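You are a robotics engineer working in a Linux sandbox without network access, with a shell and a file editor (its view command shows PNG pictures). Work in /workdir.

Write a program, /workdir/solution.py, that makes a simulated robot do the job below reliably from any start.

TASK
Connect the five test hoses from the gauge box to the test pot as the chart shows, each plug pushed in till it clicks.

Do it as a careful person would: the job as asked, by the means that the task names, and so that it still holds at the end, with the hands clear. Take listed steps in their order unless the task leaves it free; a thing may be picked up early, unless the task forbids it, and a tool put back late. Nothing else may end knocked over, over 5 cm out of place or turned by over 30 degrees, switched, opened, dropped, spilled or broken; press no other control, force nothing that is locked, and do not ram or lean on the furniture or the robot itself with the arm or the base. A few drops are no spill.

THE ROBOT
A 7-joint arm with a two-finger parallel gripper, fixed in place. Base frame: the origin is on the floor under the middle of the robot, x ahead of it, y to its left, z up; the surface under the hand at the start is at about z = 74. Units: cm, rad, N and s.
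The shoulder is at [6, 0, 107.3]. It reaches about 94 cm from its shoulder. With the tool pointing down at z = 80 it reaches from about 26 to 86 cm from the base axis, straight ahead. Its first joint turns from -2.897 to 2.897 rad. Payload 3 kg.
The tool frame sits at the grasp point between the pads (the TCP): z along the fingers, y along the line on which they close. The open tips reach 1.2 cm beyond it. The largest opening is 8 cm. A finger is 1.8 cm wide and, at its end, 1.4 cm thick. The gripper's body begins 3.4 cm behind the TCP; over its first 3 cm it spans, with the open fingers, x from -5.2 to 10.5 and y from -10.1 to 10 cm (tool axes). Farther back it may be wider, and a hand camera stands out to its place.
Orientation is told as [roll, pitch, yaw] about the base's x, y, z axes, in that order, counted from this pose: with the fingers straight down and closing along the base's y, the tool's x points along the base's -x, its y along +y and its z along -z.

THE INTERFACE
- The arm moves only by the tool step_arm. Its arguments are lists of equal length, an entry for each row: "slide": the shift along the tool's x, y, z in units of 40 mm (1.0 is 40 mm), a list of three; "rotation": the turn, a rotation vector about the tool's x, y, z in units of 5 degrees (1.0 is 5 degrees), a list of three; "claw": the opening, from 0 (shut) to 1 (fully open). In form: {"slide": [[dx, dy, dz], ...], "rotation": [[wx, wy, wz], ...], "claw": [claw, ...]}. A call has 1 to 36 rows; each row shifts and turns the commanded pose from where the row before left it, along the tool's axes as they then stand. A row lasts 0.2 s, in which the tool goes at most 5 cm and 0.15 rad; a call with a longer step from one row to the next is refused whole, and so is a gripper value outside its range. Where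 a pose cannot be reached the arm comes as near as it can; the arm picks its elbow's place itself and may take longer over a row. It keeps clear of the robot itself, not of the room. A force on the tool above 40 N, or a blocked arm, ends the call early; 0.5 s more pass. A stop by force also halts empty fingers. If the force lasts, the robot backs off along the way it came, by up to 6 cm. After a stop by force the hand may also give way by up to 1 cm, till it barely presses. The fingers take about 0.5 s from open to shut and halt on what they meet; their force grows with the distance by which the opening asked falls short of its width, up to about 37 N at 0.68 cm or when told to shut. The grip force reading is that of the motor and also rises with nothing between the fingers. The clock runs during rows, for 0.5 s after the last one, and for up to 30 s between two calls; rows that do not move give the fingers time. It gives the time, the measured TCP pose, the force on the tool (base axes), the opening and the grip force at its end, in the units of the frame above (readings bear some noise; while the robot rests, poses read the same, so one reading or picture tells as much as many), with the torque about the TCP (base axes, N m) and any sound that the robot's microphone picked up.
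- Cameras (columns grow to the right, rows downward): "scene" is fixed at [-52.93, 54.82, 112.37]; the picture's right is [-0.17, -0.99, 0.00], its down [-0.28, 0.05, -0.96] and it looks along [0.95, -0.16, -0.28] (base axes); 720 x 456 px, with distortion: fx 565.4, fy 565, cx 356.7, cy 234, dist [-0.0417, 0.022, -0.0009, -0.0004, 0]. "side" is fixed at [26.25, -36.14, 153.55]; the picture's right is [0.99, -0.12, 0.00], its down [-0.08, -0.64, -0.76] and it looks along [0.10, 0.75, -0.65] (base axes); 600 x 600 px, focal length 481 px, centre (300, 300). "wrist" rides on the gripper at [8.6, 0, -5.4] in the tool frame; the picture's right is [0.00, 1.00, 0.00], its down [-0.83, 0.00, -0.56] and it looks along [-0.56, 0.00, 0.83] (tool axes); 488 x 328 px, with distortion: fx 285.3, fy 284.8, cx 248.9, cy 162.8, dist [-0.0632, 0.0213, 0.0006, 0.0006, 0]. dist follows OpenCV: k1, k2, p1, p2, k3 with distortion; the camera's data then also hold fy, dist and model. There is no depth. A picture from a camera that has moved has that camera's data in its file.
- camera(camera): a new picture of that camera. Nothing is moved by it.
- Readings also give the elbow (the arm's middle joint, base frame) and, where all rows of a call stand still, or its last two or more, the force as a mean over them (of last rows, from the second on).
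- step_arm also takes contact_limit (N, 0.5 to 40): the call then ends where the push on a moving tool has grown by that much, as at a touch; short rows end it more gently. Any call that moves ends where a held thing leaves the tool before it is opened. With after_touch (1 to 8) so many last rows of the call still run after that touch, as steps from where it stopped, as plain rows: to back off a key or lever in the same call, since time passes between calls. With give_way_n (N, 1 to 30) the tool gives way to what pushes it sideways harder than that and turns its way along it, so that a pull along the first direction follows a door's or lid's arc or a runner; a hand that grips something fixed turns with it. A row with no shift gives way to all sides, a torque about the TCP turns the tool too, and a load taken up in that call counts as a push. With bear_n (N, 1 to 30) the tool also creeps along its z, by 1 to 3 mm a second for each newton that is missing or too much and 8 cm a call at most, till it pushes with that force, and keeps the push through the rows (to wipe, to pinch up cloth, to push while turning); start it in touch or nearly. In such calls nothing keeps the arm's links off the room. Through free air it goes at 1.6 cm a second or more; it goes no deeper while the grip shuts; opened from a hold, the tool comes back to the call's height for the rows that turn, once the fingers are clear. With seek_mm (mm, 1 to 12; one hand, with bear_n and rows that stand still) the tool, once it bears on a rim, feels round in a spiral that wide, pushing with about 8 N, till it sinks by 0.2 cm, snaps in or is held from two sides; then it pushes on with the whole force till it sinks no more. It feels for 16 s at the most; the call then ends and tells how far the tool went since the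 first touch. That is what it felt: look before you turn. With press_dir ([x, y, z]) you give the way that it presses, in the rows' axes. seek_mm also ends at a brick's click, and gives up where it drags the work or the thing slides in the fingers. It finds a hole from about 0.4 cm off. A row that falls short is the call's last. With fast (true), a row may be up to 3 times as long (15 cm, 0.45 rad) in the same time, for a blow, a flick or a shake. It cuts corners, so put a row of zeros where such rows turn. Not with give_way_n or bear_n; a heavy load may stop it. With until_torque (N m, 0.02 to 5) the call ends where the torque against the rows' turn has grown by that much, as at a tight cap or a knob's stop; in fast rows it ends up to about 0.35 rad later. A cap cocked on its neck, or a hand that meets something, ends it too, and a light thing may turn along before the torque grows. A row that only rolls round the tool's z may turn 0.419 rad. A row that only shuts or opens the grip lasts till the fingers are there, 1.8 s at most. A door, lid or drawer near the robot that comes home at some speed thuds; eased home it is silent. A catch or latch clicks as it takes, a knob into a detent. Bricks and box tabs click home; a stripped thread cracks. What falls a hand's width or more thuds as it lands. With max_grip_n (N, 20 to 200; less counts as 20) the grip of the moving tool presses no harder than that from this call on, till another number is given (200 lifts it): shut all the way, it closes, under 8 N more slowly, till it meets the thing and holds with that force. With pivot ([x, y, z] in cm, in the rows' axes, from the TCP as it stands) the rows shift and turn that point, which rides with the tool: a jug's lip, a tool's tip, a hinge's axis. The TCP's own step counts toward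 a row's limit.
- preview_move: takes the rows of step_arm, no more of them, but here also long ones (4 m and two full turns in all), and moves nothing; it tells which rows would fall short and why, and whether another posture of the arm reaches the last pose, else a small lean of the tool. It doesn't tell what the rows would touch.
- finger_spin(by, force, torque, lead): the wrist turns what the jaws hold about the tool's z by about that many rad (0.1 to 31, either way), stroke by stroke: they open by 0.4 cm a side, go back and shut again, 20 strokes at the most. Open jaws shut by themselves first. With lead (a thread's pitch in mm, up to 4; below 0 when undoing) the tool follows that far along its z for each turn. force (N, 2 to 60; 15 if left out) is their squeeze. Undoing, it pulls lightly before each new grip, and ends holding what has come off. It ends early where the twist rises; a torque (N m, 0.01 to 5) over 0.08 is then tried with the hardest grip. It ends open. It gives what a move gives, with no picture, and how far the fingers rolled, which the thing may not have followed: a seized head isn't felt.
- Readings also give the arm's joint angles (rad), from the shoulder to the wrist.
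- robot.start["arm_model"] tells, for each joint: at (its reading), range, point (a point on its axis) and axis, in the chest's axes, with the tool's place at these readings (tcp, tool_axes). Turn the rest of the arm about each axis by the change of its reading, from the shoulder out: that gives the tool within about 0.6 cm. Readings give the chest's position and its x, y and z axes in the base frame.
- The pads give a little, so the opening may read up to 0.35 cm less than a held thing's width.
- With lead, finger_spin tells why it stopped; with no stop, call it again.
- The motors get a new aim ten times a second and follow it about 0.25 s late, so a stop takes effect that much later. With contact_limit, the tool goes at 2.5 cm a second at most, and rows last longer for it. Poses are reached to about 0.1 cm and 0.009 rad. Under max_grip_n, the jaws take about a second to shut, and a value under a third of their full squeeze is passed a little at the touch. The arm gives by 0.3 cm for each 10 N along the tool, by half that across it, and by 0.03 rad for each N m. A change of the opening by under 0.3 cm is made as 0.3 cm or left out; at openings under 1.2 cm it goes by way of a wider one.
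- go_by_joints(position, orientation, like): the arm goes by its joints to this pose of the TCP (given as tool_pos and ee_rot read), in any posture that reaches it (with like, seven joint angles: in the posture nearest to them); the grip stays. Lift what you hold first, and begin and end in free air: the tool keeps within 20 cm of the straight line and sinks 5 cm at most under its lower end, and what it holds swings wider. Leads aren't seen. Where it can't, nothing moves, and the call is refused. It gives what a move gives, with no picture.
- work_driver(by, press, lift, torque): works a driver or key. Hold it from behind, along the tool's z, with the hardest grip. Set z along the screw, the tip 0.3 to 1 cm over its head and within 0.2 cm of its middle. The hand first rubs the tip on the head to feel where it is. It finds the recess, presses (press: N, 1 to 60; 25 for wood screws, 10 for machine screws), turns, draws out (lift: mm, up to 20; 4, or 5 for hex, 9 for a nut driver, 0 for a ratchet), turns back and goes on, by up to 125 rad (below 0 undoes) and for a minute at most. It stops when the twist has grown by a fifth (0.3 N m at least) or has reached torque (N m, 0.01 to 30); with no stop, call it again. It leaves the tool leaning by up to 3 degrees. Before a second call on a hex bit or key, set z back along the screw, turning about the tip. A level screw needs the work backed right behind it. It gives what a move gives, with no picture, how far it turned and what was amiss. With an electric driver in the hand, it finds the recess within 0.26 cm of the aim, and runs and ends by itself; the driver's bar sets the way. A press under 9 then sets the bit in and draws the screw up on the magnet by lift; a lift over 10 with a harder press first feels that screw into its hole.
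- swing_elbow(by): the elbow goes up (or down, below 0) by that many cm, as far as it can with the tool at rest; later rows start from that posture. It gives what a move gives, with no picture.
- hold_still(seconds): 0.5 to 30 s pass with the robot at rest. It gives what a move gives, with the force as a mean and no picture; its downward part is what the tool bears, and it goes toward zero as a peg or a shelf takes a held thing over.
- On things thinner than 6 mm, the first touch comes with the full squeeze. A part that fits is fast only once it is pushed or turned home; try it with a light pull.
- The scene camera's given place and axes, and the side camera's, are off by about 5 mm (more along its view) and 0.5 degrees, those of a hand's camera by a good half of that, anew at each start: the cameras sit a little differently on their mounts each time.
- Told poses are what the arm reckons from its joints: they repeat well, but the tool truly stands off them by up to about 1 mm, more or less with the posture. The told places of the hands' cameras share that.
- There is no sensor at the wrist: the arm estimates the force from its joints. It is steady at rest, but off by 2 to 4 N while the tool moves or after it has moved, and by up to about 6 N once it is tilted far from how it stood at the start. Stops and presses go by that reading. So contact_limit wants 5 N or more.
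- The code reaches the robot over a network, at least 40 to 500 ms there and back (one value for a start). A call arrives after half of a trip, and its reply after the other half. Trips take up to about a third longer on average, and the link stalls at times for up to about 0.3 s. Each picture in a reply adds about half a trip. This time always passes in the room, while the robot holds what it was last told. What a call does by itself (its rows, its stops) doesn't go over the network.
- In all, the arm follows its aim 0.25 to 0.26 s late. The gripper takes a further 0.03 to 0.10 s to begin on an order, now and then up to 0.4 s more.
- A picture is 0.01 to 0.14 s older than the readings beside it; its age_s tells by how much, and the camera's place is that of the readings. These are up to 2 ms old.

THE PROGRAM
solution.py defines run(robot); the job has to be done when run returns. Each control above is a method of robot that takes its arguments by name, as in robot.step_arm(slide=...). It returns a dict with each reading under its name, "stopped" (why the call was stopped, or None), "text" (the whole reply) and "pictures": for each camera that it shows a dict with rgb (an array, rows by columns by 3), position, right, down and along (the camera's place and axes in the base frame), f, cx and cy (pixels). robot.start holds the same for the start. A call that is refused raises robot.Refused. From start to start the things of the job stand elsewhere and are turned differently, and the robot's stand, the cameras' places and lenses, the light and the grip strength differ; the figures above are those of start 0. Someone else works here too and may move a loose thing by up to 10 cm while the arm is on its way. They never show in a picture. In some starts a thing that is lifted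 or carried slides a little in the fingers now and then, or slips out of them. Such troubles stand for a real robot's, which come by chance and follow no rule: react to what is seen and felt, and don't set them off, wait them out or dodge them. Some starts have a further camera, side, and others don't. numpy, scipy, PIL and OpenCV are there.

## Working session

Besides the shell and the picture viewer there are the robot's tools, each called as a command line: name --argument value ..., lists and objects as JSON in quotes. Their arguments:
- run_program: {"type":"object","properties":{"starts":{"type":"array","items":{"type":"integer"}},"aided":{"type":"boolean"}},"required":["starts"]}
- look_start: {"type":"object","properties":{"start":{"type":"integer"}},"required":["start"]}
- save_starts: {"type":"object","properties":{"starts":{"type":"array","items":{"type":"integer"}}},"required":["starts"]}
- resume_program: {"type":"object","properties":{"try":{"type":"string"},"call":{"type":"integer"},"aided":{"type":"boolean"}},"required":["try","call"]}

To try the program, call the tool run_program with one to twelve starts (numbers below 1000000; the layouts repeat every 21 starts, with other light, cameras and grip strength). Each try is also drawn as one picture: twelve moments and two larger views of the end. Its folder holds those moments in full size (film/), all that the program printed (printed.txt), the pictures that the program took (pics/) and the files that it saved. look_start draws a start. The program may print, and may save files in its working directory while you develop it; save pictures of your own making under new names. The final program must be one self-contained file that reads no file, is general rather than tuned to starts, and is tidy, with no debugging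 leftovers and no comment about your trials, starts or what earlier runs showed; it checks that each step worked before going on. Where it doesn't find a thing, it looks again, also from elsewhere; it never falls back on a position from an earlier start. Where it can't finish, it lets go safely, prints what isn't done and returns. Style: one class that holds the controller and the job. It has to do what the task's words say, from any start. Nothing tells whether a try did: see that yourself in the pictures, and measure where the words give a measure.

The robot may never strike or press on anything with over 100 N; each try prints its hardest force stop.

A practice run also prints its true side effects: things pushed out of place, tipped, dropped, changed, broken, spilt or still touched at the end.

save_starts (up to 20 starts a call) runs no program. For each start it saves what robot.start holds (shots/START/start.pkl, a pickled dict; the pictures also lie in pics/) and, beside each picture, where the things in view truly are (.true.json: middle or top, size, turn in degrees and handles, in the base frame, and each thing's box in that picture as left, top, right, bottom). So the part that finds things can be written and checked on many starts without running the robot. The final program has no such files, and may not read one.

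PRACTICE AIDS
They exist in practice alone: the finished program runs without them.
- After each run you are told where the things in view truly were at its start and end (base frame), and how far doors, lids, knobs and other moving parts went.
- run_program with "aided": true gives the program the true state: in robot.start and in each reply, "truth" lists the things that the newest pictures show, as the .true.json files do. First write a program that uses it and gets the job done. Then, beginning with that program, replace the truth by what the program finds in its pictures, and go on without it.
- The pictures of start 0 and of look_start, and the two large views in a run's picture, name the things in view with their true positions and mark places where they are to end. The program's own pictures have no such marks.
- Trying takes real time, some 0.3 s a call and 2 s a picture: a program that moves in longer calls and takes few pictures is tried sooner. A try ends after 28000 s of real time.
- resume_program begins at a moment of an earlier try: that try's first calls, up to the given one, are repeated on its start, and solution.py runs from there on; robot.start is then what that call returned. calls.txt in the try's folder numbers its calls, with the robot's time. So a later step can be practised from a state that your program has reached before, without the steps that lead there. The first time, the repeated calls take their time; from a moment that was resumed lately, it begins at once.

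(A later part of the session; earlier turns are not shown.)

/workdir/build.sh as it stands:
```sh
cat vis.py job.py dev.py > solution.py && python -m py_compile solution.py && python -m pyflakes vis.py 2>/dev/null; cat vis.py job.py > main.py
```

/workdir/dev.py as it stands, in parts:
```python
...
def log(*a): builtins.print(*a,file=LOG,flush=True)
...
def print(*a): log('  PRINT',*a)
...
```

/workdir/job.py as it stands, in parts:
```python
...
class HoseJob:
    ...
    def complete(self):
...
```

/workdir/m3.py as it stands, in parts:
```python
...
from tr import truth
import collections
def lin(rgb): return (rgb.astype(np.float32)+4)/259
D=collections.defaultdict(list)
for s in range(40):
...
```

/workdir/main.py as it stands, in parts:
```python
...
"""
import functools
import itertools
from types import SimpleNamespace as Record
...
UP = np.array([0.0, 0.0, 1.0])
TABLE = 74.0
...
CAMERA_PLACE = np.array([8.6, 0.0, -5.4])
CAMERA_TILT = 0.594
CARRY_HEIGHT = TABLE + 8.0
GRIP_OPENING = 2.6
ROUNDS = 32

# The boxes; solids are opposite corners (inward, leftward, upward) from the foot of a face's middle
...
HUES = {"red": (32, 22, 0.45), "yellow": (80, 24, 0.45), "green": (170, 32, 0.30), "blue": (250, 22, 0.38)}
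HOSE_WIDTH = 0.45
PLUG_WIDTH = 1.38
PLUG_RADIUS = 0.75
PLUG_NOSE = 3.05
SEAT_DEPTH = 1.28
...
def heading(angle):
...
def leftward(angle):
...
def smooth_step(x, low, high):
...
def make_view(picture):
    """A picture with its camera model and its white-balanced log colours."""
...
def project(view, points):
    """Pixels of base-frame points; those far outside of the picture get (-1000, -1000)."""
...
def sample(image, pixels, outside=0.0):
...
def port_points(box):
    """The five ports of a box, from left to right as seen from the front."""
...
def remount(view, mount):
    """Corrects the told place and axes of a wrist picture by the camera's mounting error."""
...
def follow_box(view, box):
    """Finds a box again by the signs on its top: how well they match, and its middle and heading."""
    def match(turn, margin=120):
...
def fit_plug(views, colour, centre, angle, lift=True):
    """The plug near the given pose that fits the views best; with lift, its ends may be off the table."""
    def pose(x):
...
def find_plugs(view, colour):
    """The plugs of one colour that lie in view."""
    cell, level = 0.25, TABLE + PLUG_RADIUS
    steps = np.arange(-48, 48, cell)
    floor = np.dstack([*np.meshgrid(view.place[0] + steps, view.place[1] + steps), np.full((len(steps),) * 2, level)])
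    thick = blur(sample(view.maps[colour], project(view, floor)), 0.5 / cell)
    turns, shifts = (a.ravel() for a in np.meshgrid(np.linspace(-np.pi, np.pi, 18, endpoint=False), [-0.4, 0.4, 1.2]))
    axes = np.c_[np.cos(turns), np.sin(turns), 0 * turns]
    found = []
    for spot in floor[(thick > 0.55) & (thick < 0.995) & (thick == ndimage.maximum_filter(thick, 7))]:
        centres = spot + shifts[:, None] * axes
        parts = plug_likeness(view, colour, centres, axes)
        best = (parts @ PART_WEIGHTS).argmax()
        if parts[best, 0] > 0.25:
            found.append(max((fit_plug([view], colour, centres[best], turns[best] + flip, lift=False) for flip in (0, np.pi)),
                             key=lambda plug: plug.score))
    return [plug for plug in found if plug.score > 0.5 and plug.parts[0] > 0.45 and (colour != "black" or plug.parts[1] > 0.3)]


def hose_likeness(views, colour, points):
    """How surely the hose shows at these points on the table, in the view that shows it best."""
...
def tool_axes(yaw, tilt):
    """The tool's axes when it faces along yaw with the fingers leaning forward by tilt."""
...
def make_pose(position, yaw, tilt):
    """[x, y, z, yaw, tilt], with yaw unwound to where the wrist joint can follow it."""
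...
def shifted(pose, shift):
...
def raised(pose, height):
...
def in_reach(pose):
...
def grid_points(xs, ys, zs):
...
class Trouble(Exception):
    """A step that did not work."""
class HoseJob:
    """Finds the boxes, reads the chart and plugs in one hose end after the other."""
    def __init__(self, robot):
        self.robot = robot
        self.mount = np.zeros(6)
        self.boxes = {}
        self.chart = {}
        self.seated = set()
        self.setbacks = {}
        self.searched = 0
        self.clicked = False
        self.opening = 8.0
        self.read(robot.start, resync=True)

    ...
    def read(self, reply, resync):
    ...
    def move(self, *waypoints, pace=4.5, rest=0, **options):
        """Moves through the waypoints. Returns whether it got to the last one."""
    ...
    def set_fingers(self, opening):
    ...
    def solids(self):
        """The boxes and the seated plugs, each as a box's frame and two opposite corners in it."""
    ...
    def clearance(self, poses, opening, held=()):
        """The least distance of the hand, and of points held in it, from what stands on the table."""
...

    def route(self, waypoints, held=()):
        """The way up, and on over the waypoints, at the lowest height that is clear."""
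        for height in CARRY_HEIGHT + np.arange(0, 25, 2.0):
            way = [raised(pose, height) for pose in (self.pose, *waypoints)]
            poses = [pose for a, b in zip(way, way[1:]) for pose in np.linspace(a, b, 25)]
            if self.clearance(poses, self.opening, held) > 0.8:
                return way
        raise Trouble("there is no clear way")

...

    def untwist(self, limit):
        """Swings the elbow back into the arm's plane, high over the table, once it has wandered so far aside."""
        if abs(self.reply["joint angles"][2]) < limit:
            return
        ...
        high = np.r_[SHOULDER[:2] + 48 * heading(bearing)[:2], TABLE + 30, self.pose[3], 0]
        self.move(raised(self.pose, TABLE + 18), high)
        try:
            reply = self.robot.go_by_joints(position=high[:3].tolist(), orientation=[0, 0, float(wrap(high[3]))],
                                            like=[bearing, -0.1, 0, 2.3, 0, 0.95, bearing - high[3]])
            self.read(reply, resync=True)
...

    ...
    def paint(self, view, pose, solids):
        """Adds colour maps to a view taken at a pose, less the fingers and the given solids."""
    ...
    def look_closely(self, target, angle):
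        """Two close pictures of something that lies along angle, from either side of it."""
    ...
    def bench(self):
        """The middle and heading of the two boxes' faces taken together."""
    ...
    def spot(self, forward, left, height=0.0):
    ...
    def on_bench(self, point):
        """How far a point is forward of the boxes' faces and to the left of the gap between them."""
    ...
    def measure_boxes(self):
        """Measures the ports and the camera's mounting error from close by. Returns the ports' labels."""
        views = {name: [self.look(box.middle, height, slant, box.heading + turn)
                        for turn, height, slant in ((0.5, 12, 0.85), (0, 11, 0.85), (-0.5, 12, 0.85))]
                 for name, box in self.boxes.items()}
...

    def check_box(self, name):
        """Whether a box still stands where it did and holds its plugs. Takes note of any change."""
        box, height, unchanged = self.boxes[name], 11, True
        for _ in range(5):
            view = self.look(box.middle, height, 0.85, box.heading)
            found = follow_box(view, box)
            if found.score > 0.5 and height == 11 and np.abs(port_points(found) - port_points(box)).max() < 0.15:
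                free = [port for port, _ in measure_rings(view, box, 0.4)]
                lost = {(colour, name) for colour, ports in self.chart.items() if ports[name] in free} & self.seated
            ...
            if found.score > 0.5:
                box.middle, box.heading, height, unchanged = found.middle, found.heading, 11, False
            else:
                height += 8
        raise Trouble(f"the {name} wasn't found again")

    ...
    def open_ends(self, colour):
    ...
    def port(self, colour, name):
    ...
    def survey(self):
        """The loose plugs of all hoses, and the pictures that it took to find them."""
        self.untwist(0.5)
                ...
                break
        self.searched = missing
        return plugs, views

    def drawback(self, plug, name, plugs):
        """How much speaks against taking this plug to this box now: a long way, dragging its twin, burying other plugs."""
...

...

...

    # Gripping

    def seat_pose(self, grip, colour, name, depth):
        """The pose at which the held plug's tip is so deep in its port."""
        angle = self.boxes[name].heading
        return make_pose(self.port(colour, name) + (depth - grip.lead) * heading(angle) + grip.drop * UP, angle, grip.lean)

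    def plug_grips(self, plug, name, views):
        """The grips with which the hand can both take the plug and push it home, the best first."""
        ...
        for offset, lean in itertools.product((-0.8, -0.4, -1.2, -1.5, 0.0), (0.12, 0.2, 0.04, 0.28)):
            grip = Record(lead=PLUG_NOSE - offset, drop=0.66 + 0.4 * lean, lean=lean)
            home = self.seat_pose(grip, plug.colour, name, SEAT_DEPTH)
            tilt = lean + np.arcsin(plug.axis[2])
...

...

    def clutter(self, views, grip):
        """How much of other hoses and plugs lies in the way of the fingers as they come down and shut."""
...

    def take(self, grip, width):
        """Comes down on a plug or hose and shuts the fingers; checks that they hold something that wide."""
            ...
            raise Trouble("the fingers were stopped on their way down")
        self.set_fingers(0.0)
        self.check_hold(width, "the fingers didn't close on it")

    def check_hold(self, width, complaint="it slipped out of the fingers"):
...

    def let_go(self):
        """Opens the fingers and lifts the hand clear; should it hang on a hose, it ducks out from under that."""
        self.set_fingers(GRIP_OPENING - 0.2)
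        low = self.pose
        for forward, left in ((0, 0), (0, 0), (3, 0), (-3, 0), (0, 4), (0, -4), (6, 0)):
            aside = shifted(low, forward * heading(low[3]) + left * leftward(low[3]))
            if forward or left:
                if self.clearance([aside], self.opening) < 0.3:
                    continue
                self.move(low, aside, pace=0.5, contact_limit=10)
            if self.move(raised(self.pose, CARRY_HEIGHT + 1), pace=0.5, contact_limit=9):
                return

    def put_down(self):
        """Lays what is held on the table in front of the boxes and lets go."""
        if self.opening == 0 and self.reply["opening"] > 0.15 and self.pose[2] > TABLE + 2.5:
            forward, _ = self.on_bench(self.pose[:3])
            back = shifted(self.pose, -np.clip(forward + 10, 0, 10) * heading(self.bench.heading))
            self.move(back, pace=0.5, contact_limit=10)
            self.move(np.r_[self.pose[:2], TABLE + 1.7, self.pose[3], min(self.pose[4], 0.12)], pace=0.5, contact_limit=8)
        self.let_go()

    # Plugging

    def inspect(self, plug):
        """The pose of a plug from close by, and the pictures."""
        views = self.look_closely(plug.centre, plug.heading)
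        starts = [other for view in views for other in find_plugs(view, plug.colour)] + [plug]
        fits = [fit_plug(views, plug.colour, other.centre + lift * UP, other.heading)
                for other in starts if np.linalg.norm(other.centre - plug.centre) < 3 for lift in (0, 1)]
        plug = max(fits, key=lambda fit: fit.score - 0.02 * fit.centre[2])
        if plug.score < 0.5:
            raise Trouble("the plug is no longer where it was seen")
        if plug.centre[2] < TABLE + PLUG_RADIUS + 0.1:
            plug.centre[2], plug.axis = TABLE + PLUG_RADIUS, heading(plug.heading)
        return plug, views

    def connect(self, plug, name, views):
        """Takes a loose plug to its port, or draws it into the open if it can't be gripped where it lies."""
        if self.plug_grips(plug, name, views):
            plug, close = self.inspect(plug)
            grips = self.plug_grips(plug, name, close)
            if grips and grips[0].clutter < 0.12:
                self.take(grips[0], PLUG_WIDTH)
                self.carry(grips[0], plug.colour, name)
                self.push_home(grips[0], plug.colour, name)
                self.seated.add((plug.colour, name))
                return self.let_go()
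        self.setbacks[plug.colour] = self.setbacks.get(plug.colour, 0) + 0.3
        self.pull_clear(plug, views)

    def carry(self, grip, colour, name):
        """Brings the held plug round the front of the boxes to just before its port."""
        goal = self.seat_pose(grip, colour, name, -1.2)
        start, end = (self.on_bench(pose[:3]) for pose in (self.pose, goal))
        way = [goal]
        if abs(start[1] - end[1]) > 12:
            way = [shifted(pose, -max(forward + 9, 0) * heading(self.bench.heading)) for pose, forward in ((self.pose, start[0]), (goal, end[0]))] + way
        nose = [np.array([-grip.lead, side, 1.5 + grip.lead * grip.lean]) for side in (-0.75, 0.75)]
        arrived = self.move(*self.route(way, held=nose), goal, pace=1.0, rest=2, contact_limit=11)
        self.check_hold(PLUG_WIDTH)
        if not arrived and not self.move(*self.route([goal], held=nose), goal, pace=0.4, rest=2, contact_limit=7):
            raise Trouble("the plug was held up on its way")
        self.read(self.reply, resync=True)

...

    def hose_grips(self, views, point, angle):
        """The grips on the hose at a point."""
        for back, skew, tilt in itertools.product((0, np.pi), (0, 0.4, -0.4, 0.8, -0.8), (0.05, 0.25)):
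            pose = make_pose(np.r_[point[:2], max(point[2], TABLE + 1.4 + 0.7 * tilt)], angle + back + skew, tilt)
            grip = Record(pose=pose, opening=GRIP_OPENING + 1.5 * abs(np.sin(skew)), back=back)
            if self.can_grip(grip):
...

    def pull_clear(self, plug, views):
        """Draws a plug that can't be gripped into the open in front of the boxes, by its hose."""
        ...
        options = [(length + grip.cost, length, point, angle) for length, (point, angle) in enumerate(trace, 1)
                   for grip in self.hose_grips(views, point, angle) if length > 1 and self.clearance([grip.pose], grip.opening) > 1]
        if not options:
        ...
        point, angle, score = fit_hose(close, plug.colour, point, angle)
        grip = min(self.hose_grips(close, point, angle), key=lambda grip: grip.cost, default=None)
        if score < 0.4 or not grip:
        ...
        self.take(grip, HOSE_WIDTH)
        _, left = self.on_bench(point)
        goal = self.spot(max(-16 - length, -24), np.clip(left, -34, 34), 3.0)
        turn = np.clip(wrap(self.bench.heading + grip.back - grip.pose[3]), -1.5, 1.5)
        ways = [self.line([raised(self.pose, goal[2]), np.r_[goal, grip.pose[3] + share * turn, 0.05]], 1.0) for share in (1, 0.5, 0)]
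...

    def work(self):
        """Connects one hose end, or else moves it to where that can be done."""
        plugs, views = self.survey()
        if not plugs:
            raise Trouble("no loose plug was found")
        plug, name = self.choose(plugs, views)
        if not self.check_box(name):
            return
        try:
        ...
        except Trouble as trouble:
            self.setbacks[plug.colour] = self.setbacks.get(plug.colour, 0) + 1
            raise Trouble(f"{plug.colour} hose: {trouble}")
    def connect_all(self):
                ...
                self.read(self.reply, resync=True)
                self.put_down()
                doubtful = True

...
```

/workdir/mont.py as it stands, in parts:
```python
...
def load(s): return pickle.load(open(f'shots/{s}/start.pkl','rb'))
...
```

```bash
cd /workdir && python - <<'E'
s=open('job.py').read()
def rep(a,b,cnt=1):
    global s
    assert s.count(a)==cnt,(s.count(a),a)
    s=s.replace(a,b)
def between(a,b,new):
    global s
    i=s.index(a); j=s.index(b,i)
    s=s[:i]+new+s[j:]

rep("""        self.setbacks = {}
        self.searched = 0
""","""        self.loose = []
        self.setbacks = collections.Counter()
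        self.searched = 0
        self.source = None
""")

between("    def route(self","    def untwist",'''    def route(self, waypoints, held=(), lowest=CARRY_HEIGHT):
        """The way up, and on over the waypoints, at the lowest height that is clear."""
        for height in lowest + np.arange(0, 25, 2.0):
            way = [raised(pose, height) for pose in (self.pose, *waypoints)]
            poses = [pose for a, b in zip(way, way[1:]) for pose in np.linspace(a, b, 25)]
            if self.clearance(poses, self.opening, held) > 0.8:
                return way
        raise Trouble("there is no clear way")

    def travel(self, goal):
        """Takes the empty hand to a pose in free air."""
        for limit in (0.9, 0.0):
            self.untwist(limit)
            if self.move(*self.route([goal]), goal, rest=1):
                return self.read(self.reply, resync=True)
            if "force" in str(self.reply["stopped"]):
                break
        raise Trouble("the arm was held up on its way")

''')
rep("""        self.move(raised(self.pose, TABLE + 18), high)
        try:
""","""        if not self.move(raised(self.pose, TABLE + 18), high) and "force" in str(self.reply["stopped"]):
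            raise Trouble("the arm was held up on its way")
        try:
""")
rep('''        box, height, unchanged = self.boxes[name], 11, True
        for _ in range(5):
            view = self.look(box.middle, height, 0.85, box.heading)
            found = follow_box(view, box)
            if found.score > 0.5 and height == 11 and np.abs(port_points(found) - port_points(box)).max() < 0.15:
''','''        box, farther, unchanged = self.boxes[name], 0, True
        for _ in range(5):
            view = self.look(box.middle, BOX_VIEW + farther, 0.85, box.heading)
            found = follow_box(view, box)
            if found.score > 0.5 and not farther and np.abs(port_points(found) - port_points(box)).max() < 0.2:
''')
rep("box.middle, box.heading, height, unchanged = found.middle, found.heading, 11, False","box.middle, box.heading, farther, unchanged = found.middle, found.heading, 0, False")
rep("                height += 8\n","                farther += 8\n")
rep('''[self.look(box.middle, height, slant, box.heading + turn)
                        for turn, height, slant in ((0.5, 12, 0.85), (0, 11, 0.85), (-0.5, 12, 0.85))]''',
    '''[self.look(box.middle, BOX_VIEW + 2 * abs(turn), 0.85, box.heading + turn) for turn in (0.5, 0, -0.5)]''')

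rep('''        """The loose plugs of all hoses, and the pictures that it took to find them."""''','''        """Finds the loose plugs of all hoses. Returns the pictures that it took."""''')
rep("""        self.searched = missing
        return plugs, views
""","""        self.loose, self.searched = plugs, missing
        return views
""")

between("    def drawback(","    # Gripping",'''    def port_places(self, colour):
        """How far to the left a hose's two ports are, by box."""
        return {name: self.on_bench(self.port(colour, name))[1] for name in self.chart[colour]}

    def span(self, colour):
        return np.ptp(list(self.port_places(colour).values()))

    def drawback(self, plug, name, other, closes):
        """What speaks against taking a plug to a box while another lies loose: it may be covered, crossed or dragged."""
        ends, span = self.port_places(plug.colour), self.span(plug.colour)
        start, goal = self.on_bench(plug.centre)[1], ends[name]
        if other is plug:
            return 0.03 * abs(start - goal)
        forward, left = self.on_bench(other.centre)
        apart, crossed = abs(left - goal), (left - start) * (left - goal) < 0
        hemmed_in = smooth_step(forward, -11, -8) * (apart < 12 and forward < 3)
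        covered = smooth_step(-apart, -5.5, -2.5) * (forward < 0)
        cost = 2 * hemmed_in + 5 * covered
        if other.colour == plug.colour:
            return cost + 0.4 * max(apart - span - 2, 0) + (1.0 if crossed else 0.2) * max(14 - apart, 0)
        under_arc = closes and min(ends.values()) - 3 < left < max(ends.values()) + 3 and -0.6 * span - 3 < forward < 0
        return cost + 2 * crossed + 6 * under_arc + 0.3 * (span > self.span(other.colour) + 3)

    def choose(self, views):
        """The plug to take next and the box that it goes to: the first move of the best order of all that are left."""
        plugs = self.loose

        @functools.cache
        def drawback(k, name, other, closes):
            return self.drawback(plugs[k], name, plugs[other], closes)

        @functools.cache
        def orders(loose, ends):
            costs = {}
            for k, (colour, name) in itertools.product(sorted(loose), sorted(ends)):
                if colour == plugs[k].colour:
                    closes = sum(end[0] == colour for end in ends) == 1
                    later = min(orders(loose - {k}, ends - {(colour, name)}).values(), default=0)
                    costs[k, name] = later + sum(drawback(k, name, other, closes) for other in loose)
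            return costs

        def effort(k, name):
            grips = self.plug_grips(plugs[k], name, views)
            return (min(grips[0].cost, 4) if grips else 4) / 2 + self.setbacks[plugs[k].colour] ** 2 / 2

        costs = orders(frozenset(range(len(plugs))), frozenset((colour, name) for colour in self.chart for name in self.open_ends(colour)))
        k, name = min(costs, key=lambda move: costs[move] + effort(*move))
        return plugs[k], name

''')

rep("grip = Record(lead=PLUG_NOSE - offset,","grip = Record(colour=plug.colour, lead=PLUG_NOSE - offset,")
rep('''    def seat_pose(self, grip, colour, name, depth):''','''    def seat_pose(self, grip, name, depth):''')
rep("make_pose(self.port(colour, name) + (depth - grip.lead)","make_pose(self.port(grip.colour, name) + (depth - grip.lead)")
rep("self.seat_pose(grip, plug.colour, name, SEAT_DEPTH)","self.seat_pose(grip, name, SEAT_DEPTH)")

between("    def clutter(","    def take(",'''    def crowding(self, views, pose, xs, ys, colours):
        """How surely hoses of these colours show at or over a grid of points at the level of the finger tips."""
        views = sorted(views, key=lambda view: np.linalg.norm(view.place - pose[:3]))[:2]
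        column = (pose[:3] + grid_points(xs, ys, [1.0]) @ tool_axes(*pose[3:]).T)[:, None] + np.outer(np.arange(0, 4, 0.4), UP)
        shown = [np.min([sample(view.maps[colour], project(view, column)) for view in views], axis=0) for colour in colours]
        return smooth_step(np.max(shown, axis=(0, 2)), 0.5, 0.9).reshape(len(xs), len(ys))

    def clutter(self, views, grip):
        """How much of other hoses and plugs lies under the fingers, or would be caught between them."""
        inner, outer = grip.opening / 2 - 0.15, grip.opening / 2 + 1.4
        across = np.linspace(inner, outer, 5)
        under = self.crowding(views, grip.pose, np.linspace(-1, 1, 6), np.r_[-across, across], self.chart)
        between = self.crowding(views, grip.pose, np.linspace(-0.6, 0.6, 4), np.linspace(-inner, inner, 13), set(self.chart) - {grip.colour})
        noses = np.array([plug.centre + 2.5 * plug.axis - grip.pose[:3] for plug in self.loose]) @ tool_axes(*grip.pose[3:])
        return under.mean() + 0.25 * between.max(1).mean() + 0.2 * np.any((np.abs(noses[:, :2]) < (1.5, outer + 0.4)).all(1))

''')

rep('''        self.set_fingers(0.0)
        self.check_hold(width, "the fingers didn't close on it")
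''','''        self.source = grip.pose
        self.set_fingers(0.0)
        self.check_hold(width, "the fingers didn't close on it")
''')

between("    def let_go(","    # Plugging",'''    def let_go(self):
        """Opens the fingers and lifts the hand clear. Should a hose hang on a finger, it gives slack and slips out sideways."""
        if self.opening == 0:
            self.set_fingers(GRIP_OPENING - 0.2)
        high = max(TABLE + 22, self.pose[2] + 3)
        for left in (0, 4, -8, 12, -16, 8, 0):
            if self.move(raised(self.pose, high), pace=0.5, contact_limit=8):
                return
            aside = left * leftward(self.pose[3])
            for drop in (8, 6, 4, 2, 0):
                low = shifted(self.pose, -drop * UP)
                if low[2] > TABLE + 2 and self.clearance(np.linspace(low, shifted(low, aside), 9), 8.0) > 0.3:
                    self.move(low, pace=0.5, contact_limit=12)
                    self.set_fingers(8.0)
                    self.move(shifted(self.pose, aside), pace=0.5, contact_limit=10)
                    break

    def put_back(self):
        """Lays what is still held back where it was taken, and lets go."""
        if self.opening == 0 and self.reply["opening"] > 0.15:
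            if np.linalg.norm(self.pose[:2] - self.source[:2]) > 1:
                self.move(*self.way_to(self.source), pace=1.0, contact_limit=11)
            self.move(np.r_[self.pose[:2], self.source[2] + 0.3, self.pose[3:]], pace=0.5, contact_limit=8)
        self.let_go()

''')

between("    def inspect(","    def hose_grips(",'''    def inspect(self, plug):
        """The pose of a plug from close by, and the pictures."""
        views = self.look_closely(plug.centre, plug.heading)
        starts = [other for view in views for other in find_plugs(view, plug.colour)] + [plug]
        fits = [fit_plug(views, plug.colour, other.centre + lift * UP, other.heading)
                for other in starts if np.linalg.norm(other.centre - plug.centre) < 3 for lift in (0, 1)]
        plug = max(fits, key=lambda fit: fit.score - 0.02 * fit.centre[2])
        if plug.centre[2] < TABLE + PLUG_RADIUS + 0.21:
            plug.centre[2], plug.axis = TABLE + PLUG_RADIUS, heading(plug.heading)
        return plug, views

    def connect(self, plug, name, views):
        """Takes a loose plug to its port, or draws it into the open if it can't be gripped where it lies."""
        if self.plug_grips(plug, name, views):
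            found, close = self.inspect(plug)
            if found.score < 0.5 and self.setbacks[plug.colour] < 1:
                raise Trouble("the plug is no longer where it was seen")
            grips = [grip for grip in self.plug_grips(found, name, close) if grip.clutter < 0.12]
            if grips and found.score >= 0.5:
                self.pick_up(grips[0], close)
                self.carry(grips[0], name)
                self.push_home(grips[0], name)
                self.seated.add((plug.colour, name))
                self.setbacks[plug.colour] = 0
                return self.let_go()
        self.setbacks[plug.colour] += 0.4
        self.pull_clear(plug, views)

    def pick_up(self, grip, views):
        """Grips a plug; if a hose lies across its nose, draws it out backward from under that."""
        self.take(grip, PLUG_WIDTH)
        grip.drop += self.position[2] - grip.pose[2]
        out = shifted(make_pose(self.position, *grip.pose[3:]), 0.3 * UP - grip.lead * heading(grip.pose[3]))
        beside = self.crowding(views, grip.pose, np.linspace(-grip.lead, -1, 12), [-1.5, 1.5], self.chart)
        if beside.max(0).min() > 0.5 and in_reach(out) and self.clearance([out], PLUG_WIDTH) > 0.3:
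            self.move(out, pace=0.5, contact_limit=8)

    def way_to(self, goal):
        """The way for a held plug to over a pose: low if that is near, else higher and round the front of the boxes."""
        places = [self.on_bench(pose[:3]) for pose in (self.pose, goal)]
        low, high = sorted(left for _, left in places)
        nose = [np.array([-4.6, side, 2.0]) for side in (-0.75, 0.75)]
        if high - low < 12:
            crosses = any(low - 2 < self.port_places(colour)[name] < high + 2 for colour, name in self.seated)
            return self.route([goal], nose, CARRY_HEIGHT - (0 if crosses else 2.5))
        detour = [shifted(pose, -max(forward + 9, 0) * heading(self.bench.heading)) for pose, (forward, _) in zip((self.pose, goal), places)]
        return self.route([*detour, goal], nose)

    def carry(self, grip, name):
        """Brings the held plug to just before its port."""
        goal = self.seat_pose(grip, name, -1.6)
        arrived = self.move(*self.way_to(goal), goal, pace=1.0, rest=2, contact_limit=11)
        self.check_hold(PLUG_WIDTH)
        if not arrived and not self.move(*self.way_to(goal), goal, pace=0.4, rest=2, contact_limit=7):
            raise Trouble("the plug was held up on its way")
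        self.read(self.reply, resync=True)

    def push_home(self, grip, name):
        """Feels for the port, pushes until the plug clicks, rocking it if it sticks, and tries it with a light pull."""
        inward = heading(self.boxes[name].heading)
        mouth = self.seat_pose(grip, name, 0)
        free, self.clicked = self.force, False

        def depth(point):
            return (point[:3] - mouth[:3]) @ inward

        def press():
            while not self.clicked and depth(self.pose) < SEAT_DEPTH + 1.0:
                lacking = 26 - (free - self.force) @ inward
                if lacking < 1 or not self.move(shifted(self.pose, np.clip(lacking / 60, 0.13, 0.35) * inward), rest=1):
                    break
            self.check_hold(PLUG_WIDTH)

        self.move(shifted(mouth, -0.8 * inward), shifted(mouth, 0.65 * inward), pace=0.2, rest=2, contact_limit=14)
        if depth(self.position) < 0.3 and not self.clicked:
            self.move(make_pose(self.position - 0.15 * inward, *mouth[3:]))
            self.move(rest=5, bear_n=14, seek_mm=6, press_dir=(inward @ self.axes).tolist())
        press()
        arm = (grip.drop * UP - grip.lead * inward) @ tool_axes(*mouth[3:])
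        for turn in ROCKING:
            if self.clicked:
                break
            tip = self.position + (depth(self.pose) - depth(self.position)) * inward - self.axes @ arm
            self.move(np.r_[tip + tool_axes(*mouth[3:] + turn) @ arm, mouth[3:] + turn], rest=1)
            press()
        home = depth(self.position)
        self.move(make_pose(self.position - 0.26 * inward, *self.pose[3:]), pace=0.15, rest=1)
        if not self.clicked or depth(self.position) < home - 0.2:
            self.move(shifted(self.pose, -2.8 * inward), pace=0.3, contact_limit=15)
            raise Trouble("the plug didn't click home")
        self.move(make_pose(self.position, *self.pose[3:]))

''')

rep('''    def hose_grips(self, views, point, angle):
        """The grips on the hose at a point."""''','''    def hose_grips(self, views, colour, point, angle):
        """The grips on a hose at a point."""''')
rep("grip = Record(pose=pose, opening=","grip = Record(colour=colour, pose=pose, opening=")
rep("for grip in self.hose_grips(views, point, angle) if","for grip in self.hose_grips(views, plug.colour, point, angle) if")
rep("min(self.hose_grips(close, point, angle), key","min(self.hose_grips(close, plug.colour, point, angle), key")
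rep('''    def pull_clear(self, plug, views):''','''    def free_place(self, plug, views):
        """A place for a plug in the open, not far from where it lies and within easy reach of its hose."""
        here = self.on_bench(plug.centre)
        anchors = [left for name, left in self.port_places(plug.colour).items() if (plug.colour, name) in self.seated]
        patch = grid_points(np.arange(-4, 4.1, 0.3), np.arange(-4, 4.1, 0.3), [0.5])

        def cost(place):
            busy = sum(hose_likeness(views, colour, self.spot(*place) + patch).mean() for colour in self.chart if colour != plug.colour)
            way = np.linalg.norm(place - here)
            apart = [(place[1] - anchor) * np.sign(here[1] - anchor) for anchor in anchors]
            return 30 * busy + 0.15 * way + max(6 - way, 0) + sum(0.4 * max(12 - gap, gap - self.span(plug.colour), 0) for gap in apart)

        return min((np.array([forward, np.clip(here[1] + shift, -38, 38)]) for forward in (-12, -15, -18) for shift in range(-12, 13, 3)), key=cost)

    def pull_clear(self, plug, views):''')
rep('''        _, left = self.on_bench(point)
        goal = self.spot(max(-16 - length, -24), np.clip(left, -34, 34), 3.0)
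''','''        forward, left = self.free_place(plug, views)
        goal = self.spot(max(forward - 4 - length, -24), left, 3.0)
''')
rep('''        plugs, views = self.survey()
        if not plugs:
            raise Trouble("no loose plug was found")
        plug, name = self.choose(plugs, views)
''','''        views = self.survey()
        if not self.loose:
            raise Trouble("no loose plug was found")
        plug, name = self.choose(views)
''')
rep("self.setbacks[plug.colour] = self.setbacks.get(plug.colour, 0) + 1","self.setbacks[plug.colour] += 1")
rep("                self.put_down()\n","                self.put_back()\n")
open('job.py','w').write(s)

s=open('vis.py').read()
rep("import functools\n","import collections\nimport functools\n")
rep("ROUNDS = 32\n","""BOX_VIEW = 11.0
ROUNDS = 32

# Turns of the hand (yaw, tilt) about the tip of a plug that sticks in its port
ROCKING = [(0, -0.04), (0, -0.08), (0, -0.12), (0, -0.16), (0, -0.06), (0, 0), (0, 0.05), (0, 0.1), (0, 0.14), (0, 0.04),
           (0.05, -0.03), (0.1, -0.03), (-0.05, -0.03), (-0.1, -0.03), (0, 0)]
""")
rep('''and (colour != "black" or plug.parts[1] > 0.3)]''','''and plug.parts[1] > LEAST_COLLAR.get(colour, 0.12)]''')
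rep("HOSE_WIDTH = 0.45\n",'''LEAST_COLLAR = {"black": 0.3, "yellow": -1.0}
HOSE_WIDTH = 0.45
''')
open('vis.py','w').write(s)
E
python -V; sh build.sh
cat > off.py <<'E'
# offline: rebuild the job's state at a round of an earlier run
import pickle,glob,os,json,re,time
from PIL import Image
exec(open('main.py').read())
class Fake:
    def __init__(s): s.start=dict(tool_pos=[40,30,100],ft_force=[0,0,0],ee_rot=[0,0,0])
class Off:
    def __init__(s,run):
        s.d=d=glob.glob(f'runs/{run}')[0]; S=pickle.load(open(d+'/state.pkl','rb'))
        s.F=sorted(glob.glob(d+'/pics/*_wrist.png'),key=lambda f:int(os.path.basename(f).split('_')[0]))
        j=s.j=HoseJob(Fake()); j.boxes=S['boxes']; j.mount=S['mount']; j.chart=S['chart']
        s.rounds=[r.split('\n') for r in open(d+'/log.txt').read().split('WORK')[1:]]
    def view(s,n):
        j=s.j; p=json.load(open(s.F[n][:-4]+'.json')); p['rgb']=np.array(Image.open(s.F[n]).convert('RGB')); v=remount(make_view(p),j.mount)
        place,ax=v.told; y=ax[:,0]; yaw=np.arctan2(-y[0],y[1]); tilt=np.arctan2(ax[:,2]@heading(yaw),-ax[2,2])-CAMERA_TILT
        j.opening=2.6
        return j.paint(v,np.r_[place-tool_axes(yaw,tilt)@CAMERA_PLACE,yaw,tilt],j.solids())
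    def at(s,k):
        j=s.j; j.seated=set()
        for r in s.rounds[:k]:
            for l in r:
                m=re.match(r'  PUSH (\w+) (gauge box|test pot) (.*)',l)
                if m and '*' in m[3]: j.seated.add((m[1],m[2]))
        L=s.rounds[k]; n=int(L[0].split()[-1]); cnt=int(next(l for l in L if 'SURVEY' in l).split()[2])
        it=iter(range(n+1,n+cnt+1)); j.untwist=lambda x:None; last=[0]
        def look(*a):
            last[0]=next(it,last[0]); return s.view(last[0])
        j.look_at_table=look; j.searched=0 if cnt>3 else 10
        s.pics=[int(l.split()[-1]) for l in L if re.search(r'picture \d+$',l)][cnt:]
        return j.survey()
def tag(j,p): f,l=j.on_bench(p.centre); return f'{p.colour[:3]}({f:.0f},{l:.0f})'
E
cat > t7.py <<'E'
from off import *
import sys
for st in sys.argv[1:]:
    o=Off(f'012_start{st}'); j=o.j; views=o.at(0); print(st,' '.join(tag(j,p) for p in sorted(j.loose,key=lambda p:-j.on_bench(p.centre)[1])))
    out=[]; t0=time.time()
    while j.loose:
        p,name=j.choose(views)
        c=sum(j.drawback(p,name,q,len(j.open_ends(p.colour))==1) for q in j.loose)
        out.append(f"{tag(j,p)}>{j.port_places(p.colour)[name]:.0f}[{c:.1f}]"); j.seated.add((p.colour,name)); j.loose=[q for q in j.loose if q is not p]
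        if len(out)==1: t1=time.time()-t0
    print('   ',' '.join(out),f'{t1:.1f}s')
E
python t7.py 108 109 111 112 113 114 117 121 122 123 124 125
```

```text
Python 3.13.15
108 red(-3,37) red(-3,29) bla(-11,21) yel(-11,15) bla(-12,10) yel(-7,4) gre(-9,-11) gre(-11,-22) blu(2,-37) blu(7,-43)
    yel(-7,4)>-4[1.4] bla(-12,10)>4[0.2] gre(-11,-22)>9[0.9] gre(-9,-11)>-13[0.1] bla(-11,21)>-18[3.2] blu(2,-37)>-23[1.3] red(-3,29)>23[0.5] yel(-11,15)>18[0.1] blu(7,-43)>13[2.0] red(-3,37)>-9[1.4] 1.4s
109 red(-11,37) red(-9,29) bla(-10,23) bla(-9,12) yel(-8,5) gre(-13,-1) yel(-6,-6) gre(-17,-12) blu(6,-30) blu(4,-38)
    yel(-8,5)>18[6.1] bla(-9,12)>5[2.2] gre(-13,-1)>9[0.3] yel(-6,-6)>-5[0.0] gre(-17,-12)>-14[0.1] bla(-10,23)>-18[1.3] red(-9,29)>23[0.2] red(-11,37)>-9[1.4] blu(6,-30)>-23[0.2] blu(4,-38)>14[1.6] 1.2s
111 red(7,31) bla(-10,12) yel(-10,7) bla(-8,0) yel(-12,-3) gre(-8,-11) gre(-12,-22) blu(-4,-31) blu(-7,-38)
    gre(-8,-11)>-14[1.2] bla(-10,12)>-18[8.0] yel(-10,7)>18[0.3] bla(-8,0)>4[6.1] yel(-12,-3)>-4[0.0] gre(-12,-22)>9[0.9] blu(-4,-31)>-23[0.5] blu(-7,-38)>14[1.9] red(7,31)>23[0.3] 0.8s
112 red(-16,32) red(-10,27) bla(-10,21) yel(-12,10) bla(-6,10) yel(-18,2) gre(-5,-13) gre(-8,-18)
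    yel(-18,2)>-4[2.2] bla(-6,10)>4[0.2] yel(-12,10)>17[4.5] gre(-8,-18)>8[0.8] gre(-5,-13)>-13[0.0] bla(-10,21)>-17[1.2] red(-10,27)>22[0.9] red(-16,32)>-8[1.2] 0.6s
113 red(-7,40) red(-8,32) bla(-11,21) yel(-10,16) bla(-10,10) yel(-7,5) gre(-12,-11) gre(-16,-22) blu(11,-31)
    yel(-7,5)>-4[0.3] bla(-10,10)>4[1.0] gre(-16,-22)>9[1.7] gre(-12,-11)>-13[0.1] bla(-11,21)>-18[3.2] yel(-10,16)>18[0.1] red(-8,32)>23[0.3] red(-7,40)>-9[1.5] blu(11,-31)>-23[0.3] 0.9s
114 red(1,42) red(-0,35) bla(-10,20) yel(-17,14) bla(-8,8) yel(-13,3) gre(-10,-1) gre(-8,-13) blu(-6,-27) blu(-10,-34)
    gre(-8,-13)>-14[0.3] yel(-13,3)>-5[6.2] bla(-8,8)>5[0.5] gre(-10,-1)>9[1.4] blu(-6,-27)>-23[2.8] bla(-10,20)>-18[3.1] yel(-17,14)>18[0.1] blu(-10,-34)>14[2.0] red(-0,35)>23[0.3] red(1,42)>-9[1.6] 1.2s
117 red(3,41) red(-0,34) bla(-13,22) yel(-14,14) bla(-10,11) yel(-16,4) gre(-6,-6) gre(-4,-18) blu(11,-33)
    gre(-6,-6)>-13[6.1] yel(-16,4)>-4[0.2] bla(-10,11)>4[0.2] gre(-4,-18)>9[0.8] bla(-13,22)>-18[3.2] yel(-14,14)>18[0.1] red(-0,34)>22[0.3] red(3,41)>-9[1.5] blu(11,-33)>-22[0.3] 0.9s
121 red(10,35) yel(-15,16) bla(-6,13) yel(-13,5) bla(-5,2) gre(-13,-10) gre(-17,-21) blu(-6,-34) blu(-5,-42)
    gre(-13,-10)>-14[1.4] bla(-5,2)>-18[7.4] yel(-13,5)>-4[0.3] bla(-6,13)>4[0.3] gre(-17,-21)>9[0.9] yel(-15,16)>18[0.1] blu(-6,-34)>-23[0.6] blu(-5,-42)>14[2.0] red(10,35)>23[0.4] 1.0s
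122 red(-13,24) bla(-11,19) red(-12,16) yel(-10,12) bla(-10,8) yel(-6,1) gre(-7,-15) gre(-12,-25) blu(-1,-30) blu(4,-37)
    gre(-7,-15)>-12[0.3] yel(-6,1)>-3[1.1] bla(-10,8)>3[0.5] red(-12,16)>-8[3.8] bla(-11,19)>-17[3.1] yel(-10,12)>17[0.1] gre(-12,-25)>8[1.0] red(-13,24)>22[0.1] blu(-1,-30)>-22[0.3] blu(4,-37)>12[1.5] 1.5s
123 red(7,41) red(7,33) bla(-5,20) yel(-5,15) bla(-7,8) yel(-6,4) gre(-9,-15) gre(-8,-26) blu(9,-32) blu(5,-40)
    gre(-9,-15)>-13[0.2] yel(-6,4)>-4[0.2] bla(-7,8)>4[2.1] bla(-5,20)>-18[5.1] yel(-5,15)>18[0.1] gre(-8,-26)>9[1.0] red(7,33)>22[0.3] red(7,41)>-9[1.5] blu(9,-32)>-22[0.3] blu(5,-40)>13[1.6] 1.1s
124 red(-1,37) red(3,31) bla(-11,25) bla(-9,14) yel(-9,3) yel(-9,-8) gre(-4,-15) gre(-7,-27) blu(9,-33)
    bla(-9,14)>4[6.6] yel(-9,-8)>18[0.8] gre(-4,-15)>-14[0.2] yel(-9,3)>-4[0.2] gre(-7,-27)>9[1.1] bla(-11,25)>-18[1.3] red(3,31)>23[0.2] red(-1,37)>-9[1.4] blu(9,-33)>-23[0.3] 0.9s
125 red(-7,38) red(-8,30) bla(-11,23) bla(-9,12) yel(-12,6) gre(-11,1) yel(-10,-6) gre(-12,-10) blu(9,-31) blu(12,-38)
    yel(-12,6)>19[7.6] bla(-9,12)>5[3.9] gre(-11,1)>10[0.3] yel(-10,-6)>-5[0.7] gre(-12,-10)>-14[0.1] bla(-11,23)>-19[1.3] red(-8,30)>24[0.2] red(-7,38)>-10[1.4] blu(9,-31)>-24[0.2] blu(12,-38)>14[1.6] 0.9s
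```

```bash
cd /workdir && python - <<'E'
s=open('job.py').read()
i=s.index("    def drawback("); j=s.index("    def choose(")
s=s[:i]+'''    def drawback(self, plug, name, other, closes):
        """What speaks against taking a plug to a box while another lies loose; closes tells if the hose is then complete."""
        ends, span = self.port_places(plug.colour), self.span(plug.colour)
        start, goal = self.on_bench(plug.centre)[1], ends[name]
        if other is plug:
            return 0.03 * abs(start - goal)
        forward, left = self.on_bench(other.centre)
        apart, crossed = abs(left - goal), (left - start) * (left - goal) < 0
        hemmed_in = smooth_step(forward + 3 * abs(np.sin(other.heading - self.bench.heading)), -8.5, -4.5) * (apart < 12 and forward < 3)
        covered = smooth_step(-apart, -5.0, -2.5) * (forward < 0)
        cost = 2.5 * hemmed_in + 8 * covered
        if other.colour == plug.colour:
            dragged, cramped = max(apart - span - 2, 0), max(14 - apart, 0)
            return cost + 0.4 * dragged + (1.0 if crossed else 0.15) * cramped + 0.7 * crossed
        twins = [self.on_bench(twin.centre)[1] - goal for twin in self.loose if twin.colour == plug.colour and twin is not plug]
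        jostled = not closes and any(abs(twin) < 14 and abs(twin) - 1 < (left - goal) * np.sign(twin) < 21 for twin in twins)
        under_arc = closes and min(ends.values()) - 3 < left < max(ends.values()) + 3 and -0.6 * span - 3 < forward < 0
        return cost + 2 * crossed + 1.5 * jostled + 8 * under_arc + 0.3 * (span > self.span(other.colour) + 3)

'''+s[j:]
open('job.py','w').write(s)
E
sed -i 's/j.searched=0 if cnt>3 else 10/j.searched=0/' off.py; sh build.sh; python t7.py 108 109 111 112 113 114 117 121 122 123 124 125
```

```text
108 red(-3,37) red(-3,29) bla(-11,21) yel(-11,15) bla(-12,10) yel(-7,4) gre(-9,-11) gre(-11,-22) blu(2,-37) blu(7,-43)
    yel(-7,4)>-4[0.2] bla(-12,10)>4[0.2] gre(-11,-22)>9[1.6] gre(-9,-11)>-13[0.1] bla(-11,21)>-18[3.2] blu(2,-37)>-23[1.3] red(-3,29)>23[0.5] yel(-11,15)>18[0.1] blu(7,-43)>13[2.0] red(-3,37)>-9[1.4] 1.2s
109 red(-11,37) red(-9,29) bla(-10,23) bla(-9,12) yel(-8,5) gre(-13,-1) yel(-6,-6) gre(-17,-12) blu(6,-30) blu(4,-38)
    yel(-8,5)>18[2.6] bla(-9,12)>5[2.0] gre(-13,-1)>9[0.3] yel(-6,-6)>-5[0.0] gre(-17,-12)>-14[0.1] bla(-10,23)>-18[1.3] red(-9,29)>23[0.2] red(-11,37)>-9[1.4] blu(6,-30)>-23[0.2] blu(4,-38)>14[1.6] 1.2s
111 red(7,31) bla(-10,12) yel(-10,7) bla(-8,0) yel(-12,-3) gre(-8,-11) gre(-12,-22) blu(-4,-31) blu(-7,-38)
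    yel(-10,7)>18[2.3] bla(-8,0)>4[1.2] gre(-8,-11)>-14[2.4] yel(-12,-3)>-4[8.0] bla(-10,12)>-18[5.3] gre(-12,-22)>9[0.9] blu(-4,-31)>-23[0.5] blu(-7,-38)>14[1.9] red(7,31)>23[0.3] 0.9s
112 red(-16,32) red(-10,27) bla(-10,21) yel(-12,10) bla(-6,10) yel(-18,2) gre(-5,-13) gre(-8,-18)
    yel(-18,2)>-4[2.6] bla(-6,10)>4[0.2] yel(-12,10)>17[4.9] gre(-8,-18)>8[1.5] gre(-5,-13)>-13[0.0] bla(-10,21)>-17[1.2] red(-10,27)>22[0.7] red(-16,32)>-8[1.2] 0.7s
113 red(-7,40) red(-8,32) bla(-11,21) yel(-10,16) bla(-10,10) yel(-7,5) gre(-12,-11) gre(-16,-22) blu(11,-31)
    yel(-7,5)>-4[0.3] bla(-10,10)>4[0.2] gre(-16,-22)>9[1.6] gre(-12,-11)>-13[0.1] bla(-11,21)>-18[3.2] yel(-10,16)>18[0.1] red(-8,32)>23[0.3] red(-7,40)>-9[1.5] blu(11,-31)>-23[0.3] 0.9s
114 red(1,42) red(-0,35) bla(-10,20) yel(-17,14) bla(-8,8) yel(-13,3) gre(-10,-1) gre(-8,-13) blu(-6,-27) blu(-10,-34)
    yel(-13,3)>-5[7.8] bla(-8,8)>5[0.1] gre(-10,-1)>9[0.3] gre(-8,-13)>-14[0.0] blu(-6,-27)>-23[1.9] bla(-10,20)>-18[3.1] yel(-17,14)>18[0.1] blu(-10,-34)>14[2.0] red(-0,35)>23[0.3] red(1,42)>-9[1.6] 1.8s
117 red(3,41) red(-0,34) bla(-13,22) yel(-14,14) bla(-10,11) yel(-16,4) gre(-6,-6) gre(-4,-18) blu(11,-33)
    gre(-6,-6)>-13[7.8] yel(-16,4)>-4[0.2] bla(-10,11)>4[0.2] yel(-14,14)>18[3.4] gre(-4,-18)>9[0.8] bla(-13,22)>-18[1.2] red(-0,34)>22[0.3] red(3,41)>-9[1.5] blu(11,-33)>-22[0.3] 1.2s
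121 red(10,35) yel(-15,16) bla(-6,13) yel(-13,5) bla(-5,2) gre(-13,-10) gre(-17,-21) blu(-6,-34) blu(-5,-42)
    gre(-13,-10)>-14[2.5] bla(-5,2)>-18[9.5] yel(-13,5)>-4[0.3] bla(-6,13)>4[0.3] yel(-15,16)>18[0.1] gre(-17,-21)>9[0.9] blu(-6,-34)>-23[0.6] red(10,35)>23[0.4] blu(-5,-42)>14[1.7] 1.0s
122 red(-13,24) bla(-11,19) red(-12,16) yel(-10,12) bla(-10,8) yel(-6,1) gre(-7,-15) gre(-12,-25) blu(-1,-30) blu(4,-37)
    gre(-7,-15)>-12[1.8] yel(-6,1)>-3[0.1] bla(-10,8)>3[0.1] red(-12,16)>-8[3.8] bla(-11,19)>-17[3.1] yel(-10,12)>17[0.1] gre(-12,-25)>8[1.0] red(-13,24)>22[0.1] blu(-1,-30)>-22[0.3] blu(4,-37)>12[1.5] 1.3s
123 red(7,41) red(7,33) bla(-5,20) yel(-5,15) bla(-7,8) yel(-6,4) gre(-9,-15) gre(-8,-26) blu(9,-32) blu(5,-40)
    yel(-6,4)>-4[0.2] gre(-9,-15)>-13[1.7] bla(-7,8)>4[2.4] bla(-5,20)>-18[3.4] yel(-5,15)>18[0.1] gre(-8,-26)>9[1.0] red(7,33)>22[0.3] red(7,41)>-9[1.5] blu(9,-32)>-22[0.3] blu(5,-40)>13[1.6] 1.5s
124 red(-1,37) red(3,31) bla(-11,25) bla(-9,14) yel(-9,3) yel(-9,-8) gre(-4,-15) gre(-7,-27) blu(9,-33)
    yel(-9,3)>18[5.4] bla(-9,14)>4[0.3] yel(-9,-8)>-4[2.6] gre(-7,-27)>9[1.8] gre(-4,-15)>-14[0.1] bla(-11,25)>-18[1.3] red(3,31)>23[0.2] red(-1,37)>-9[1.4] blu(9,-33)>-23[0.3] 1.1s
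125 red(-7,38) red(-8,30) bla(-11,23) bla(-9,12) yel(-12,6) gre(-11,1) yel(-10,-6) gre(-12,-10) blu(9,-31) blu(12,-38)
    yel(-12,6)>19[5.0] bla(-9,12)>5[3.4] gre(-11,1)>10[0.3] yel(-10,-6)>-5[0.0] gre(-12,-10)>-14[0.1] bla(-11,23)>-19[1.3] red(-8,30)>24[0.2] red(-7,38)>-10[1.4] blu(9,-31)>-24[0.2] blu(12,-38)>14[1.6] 2.0s
```

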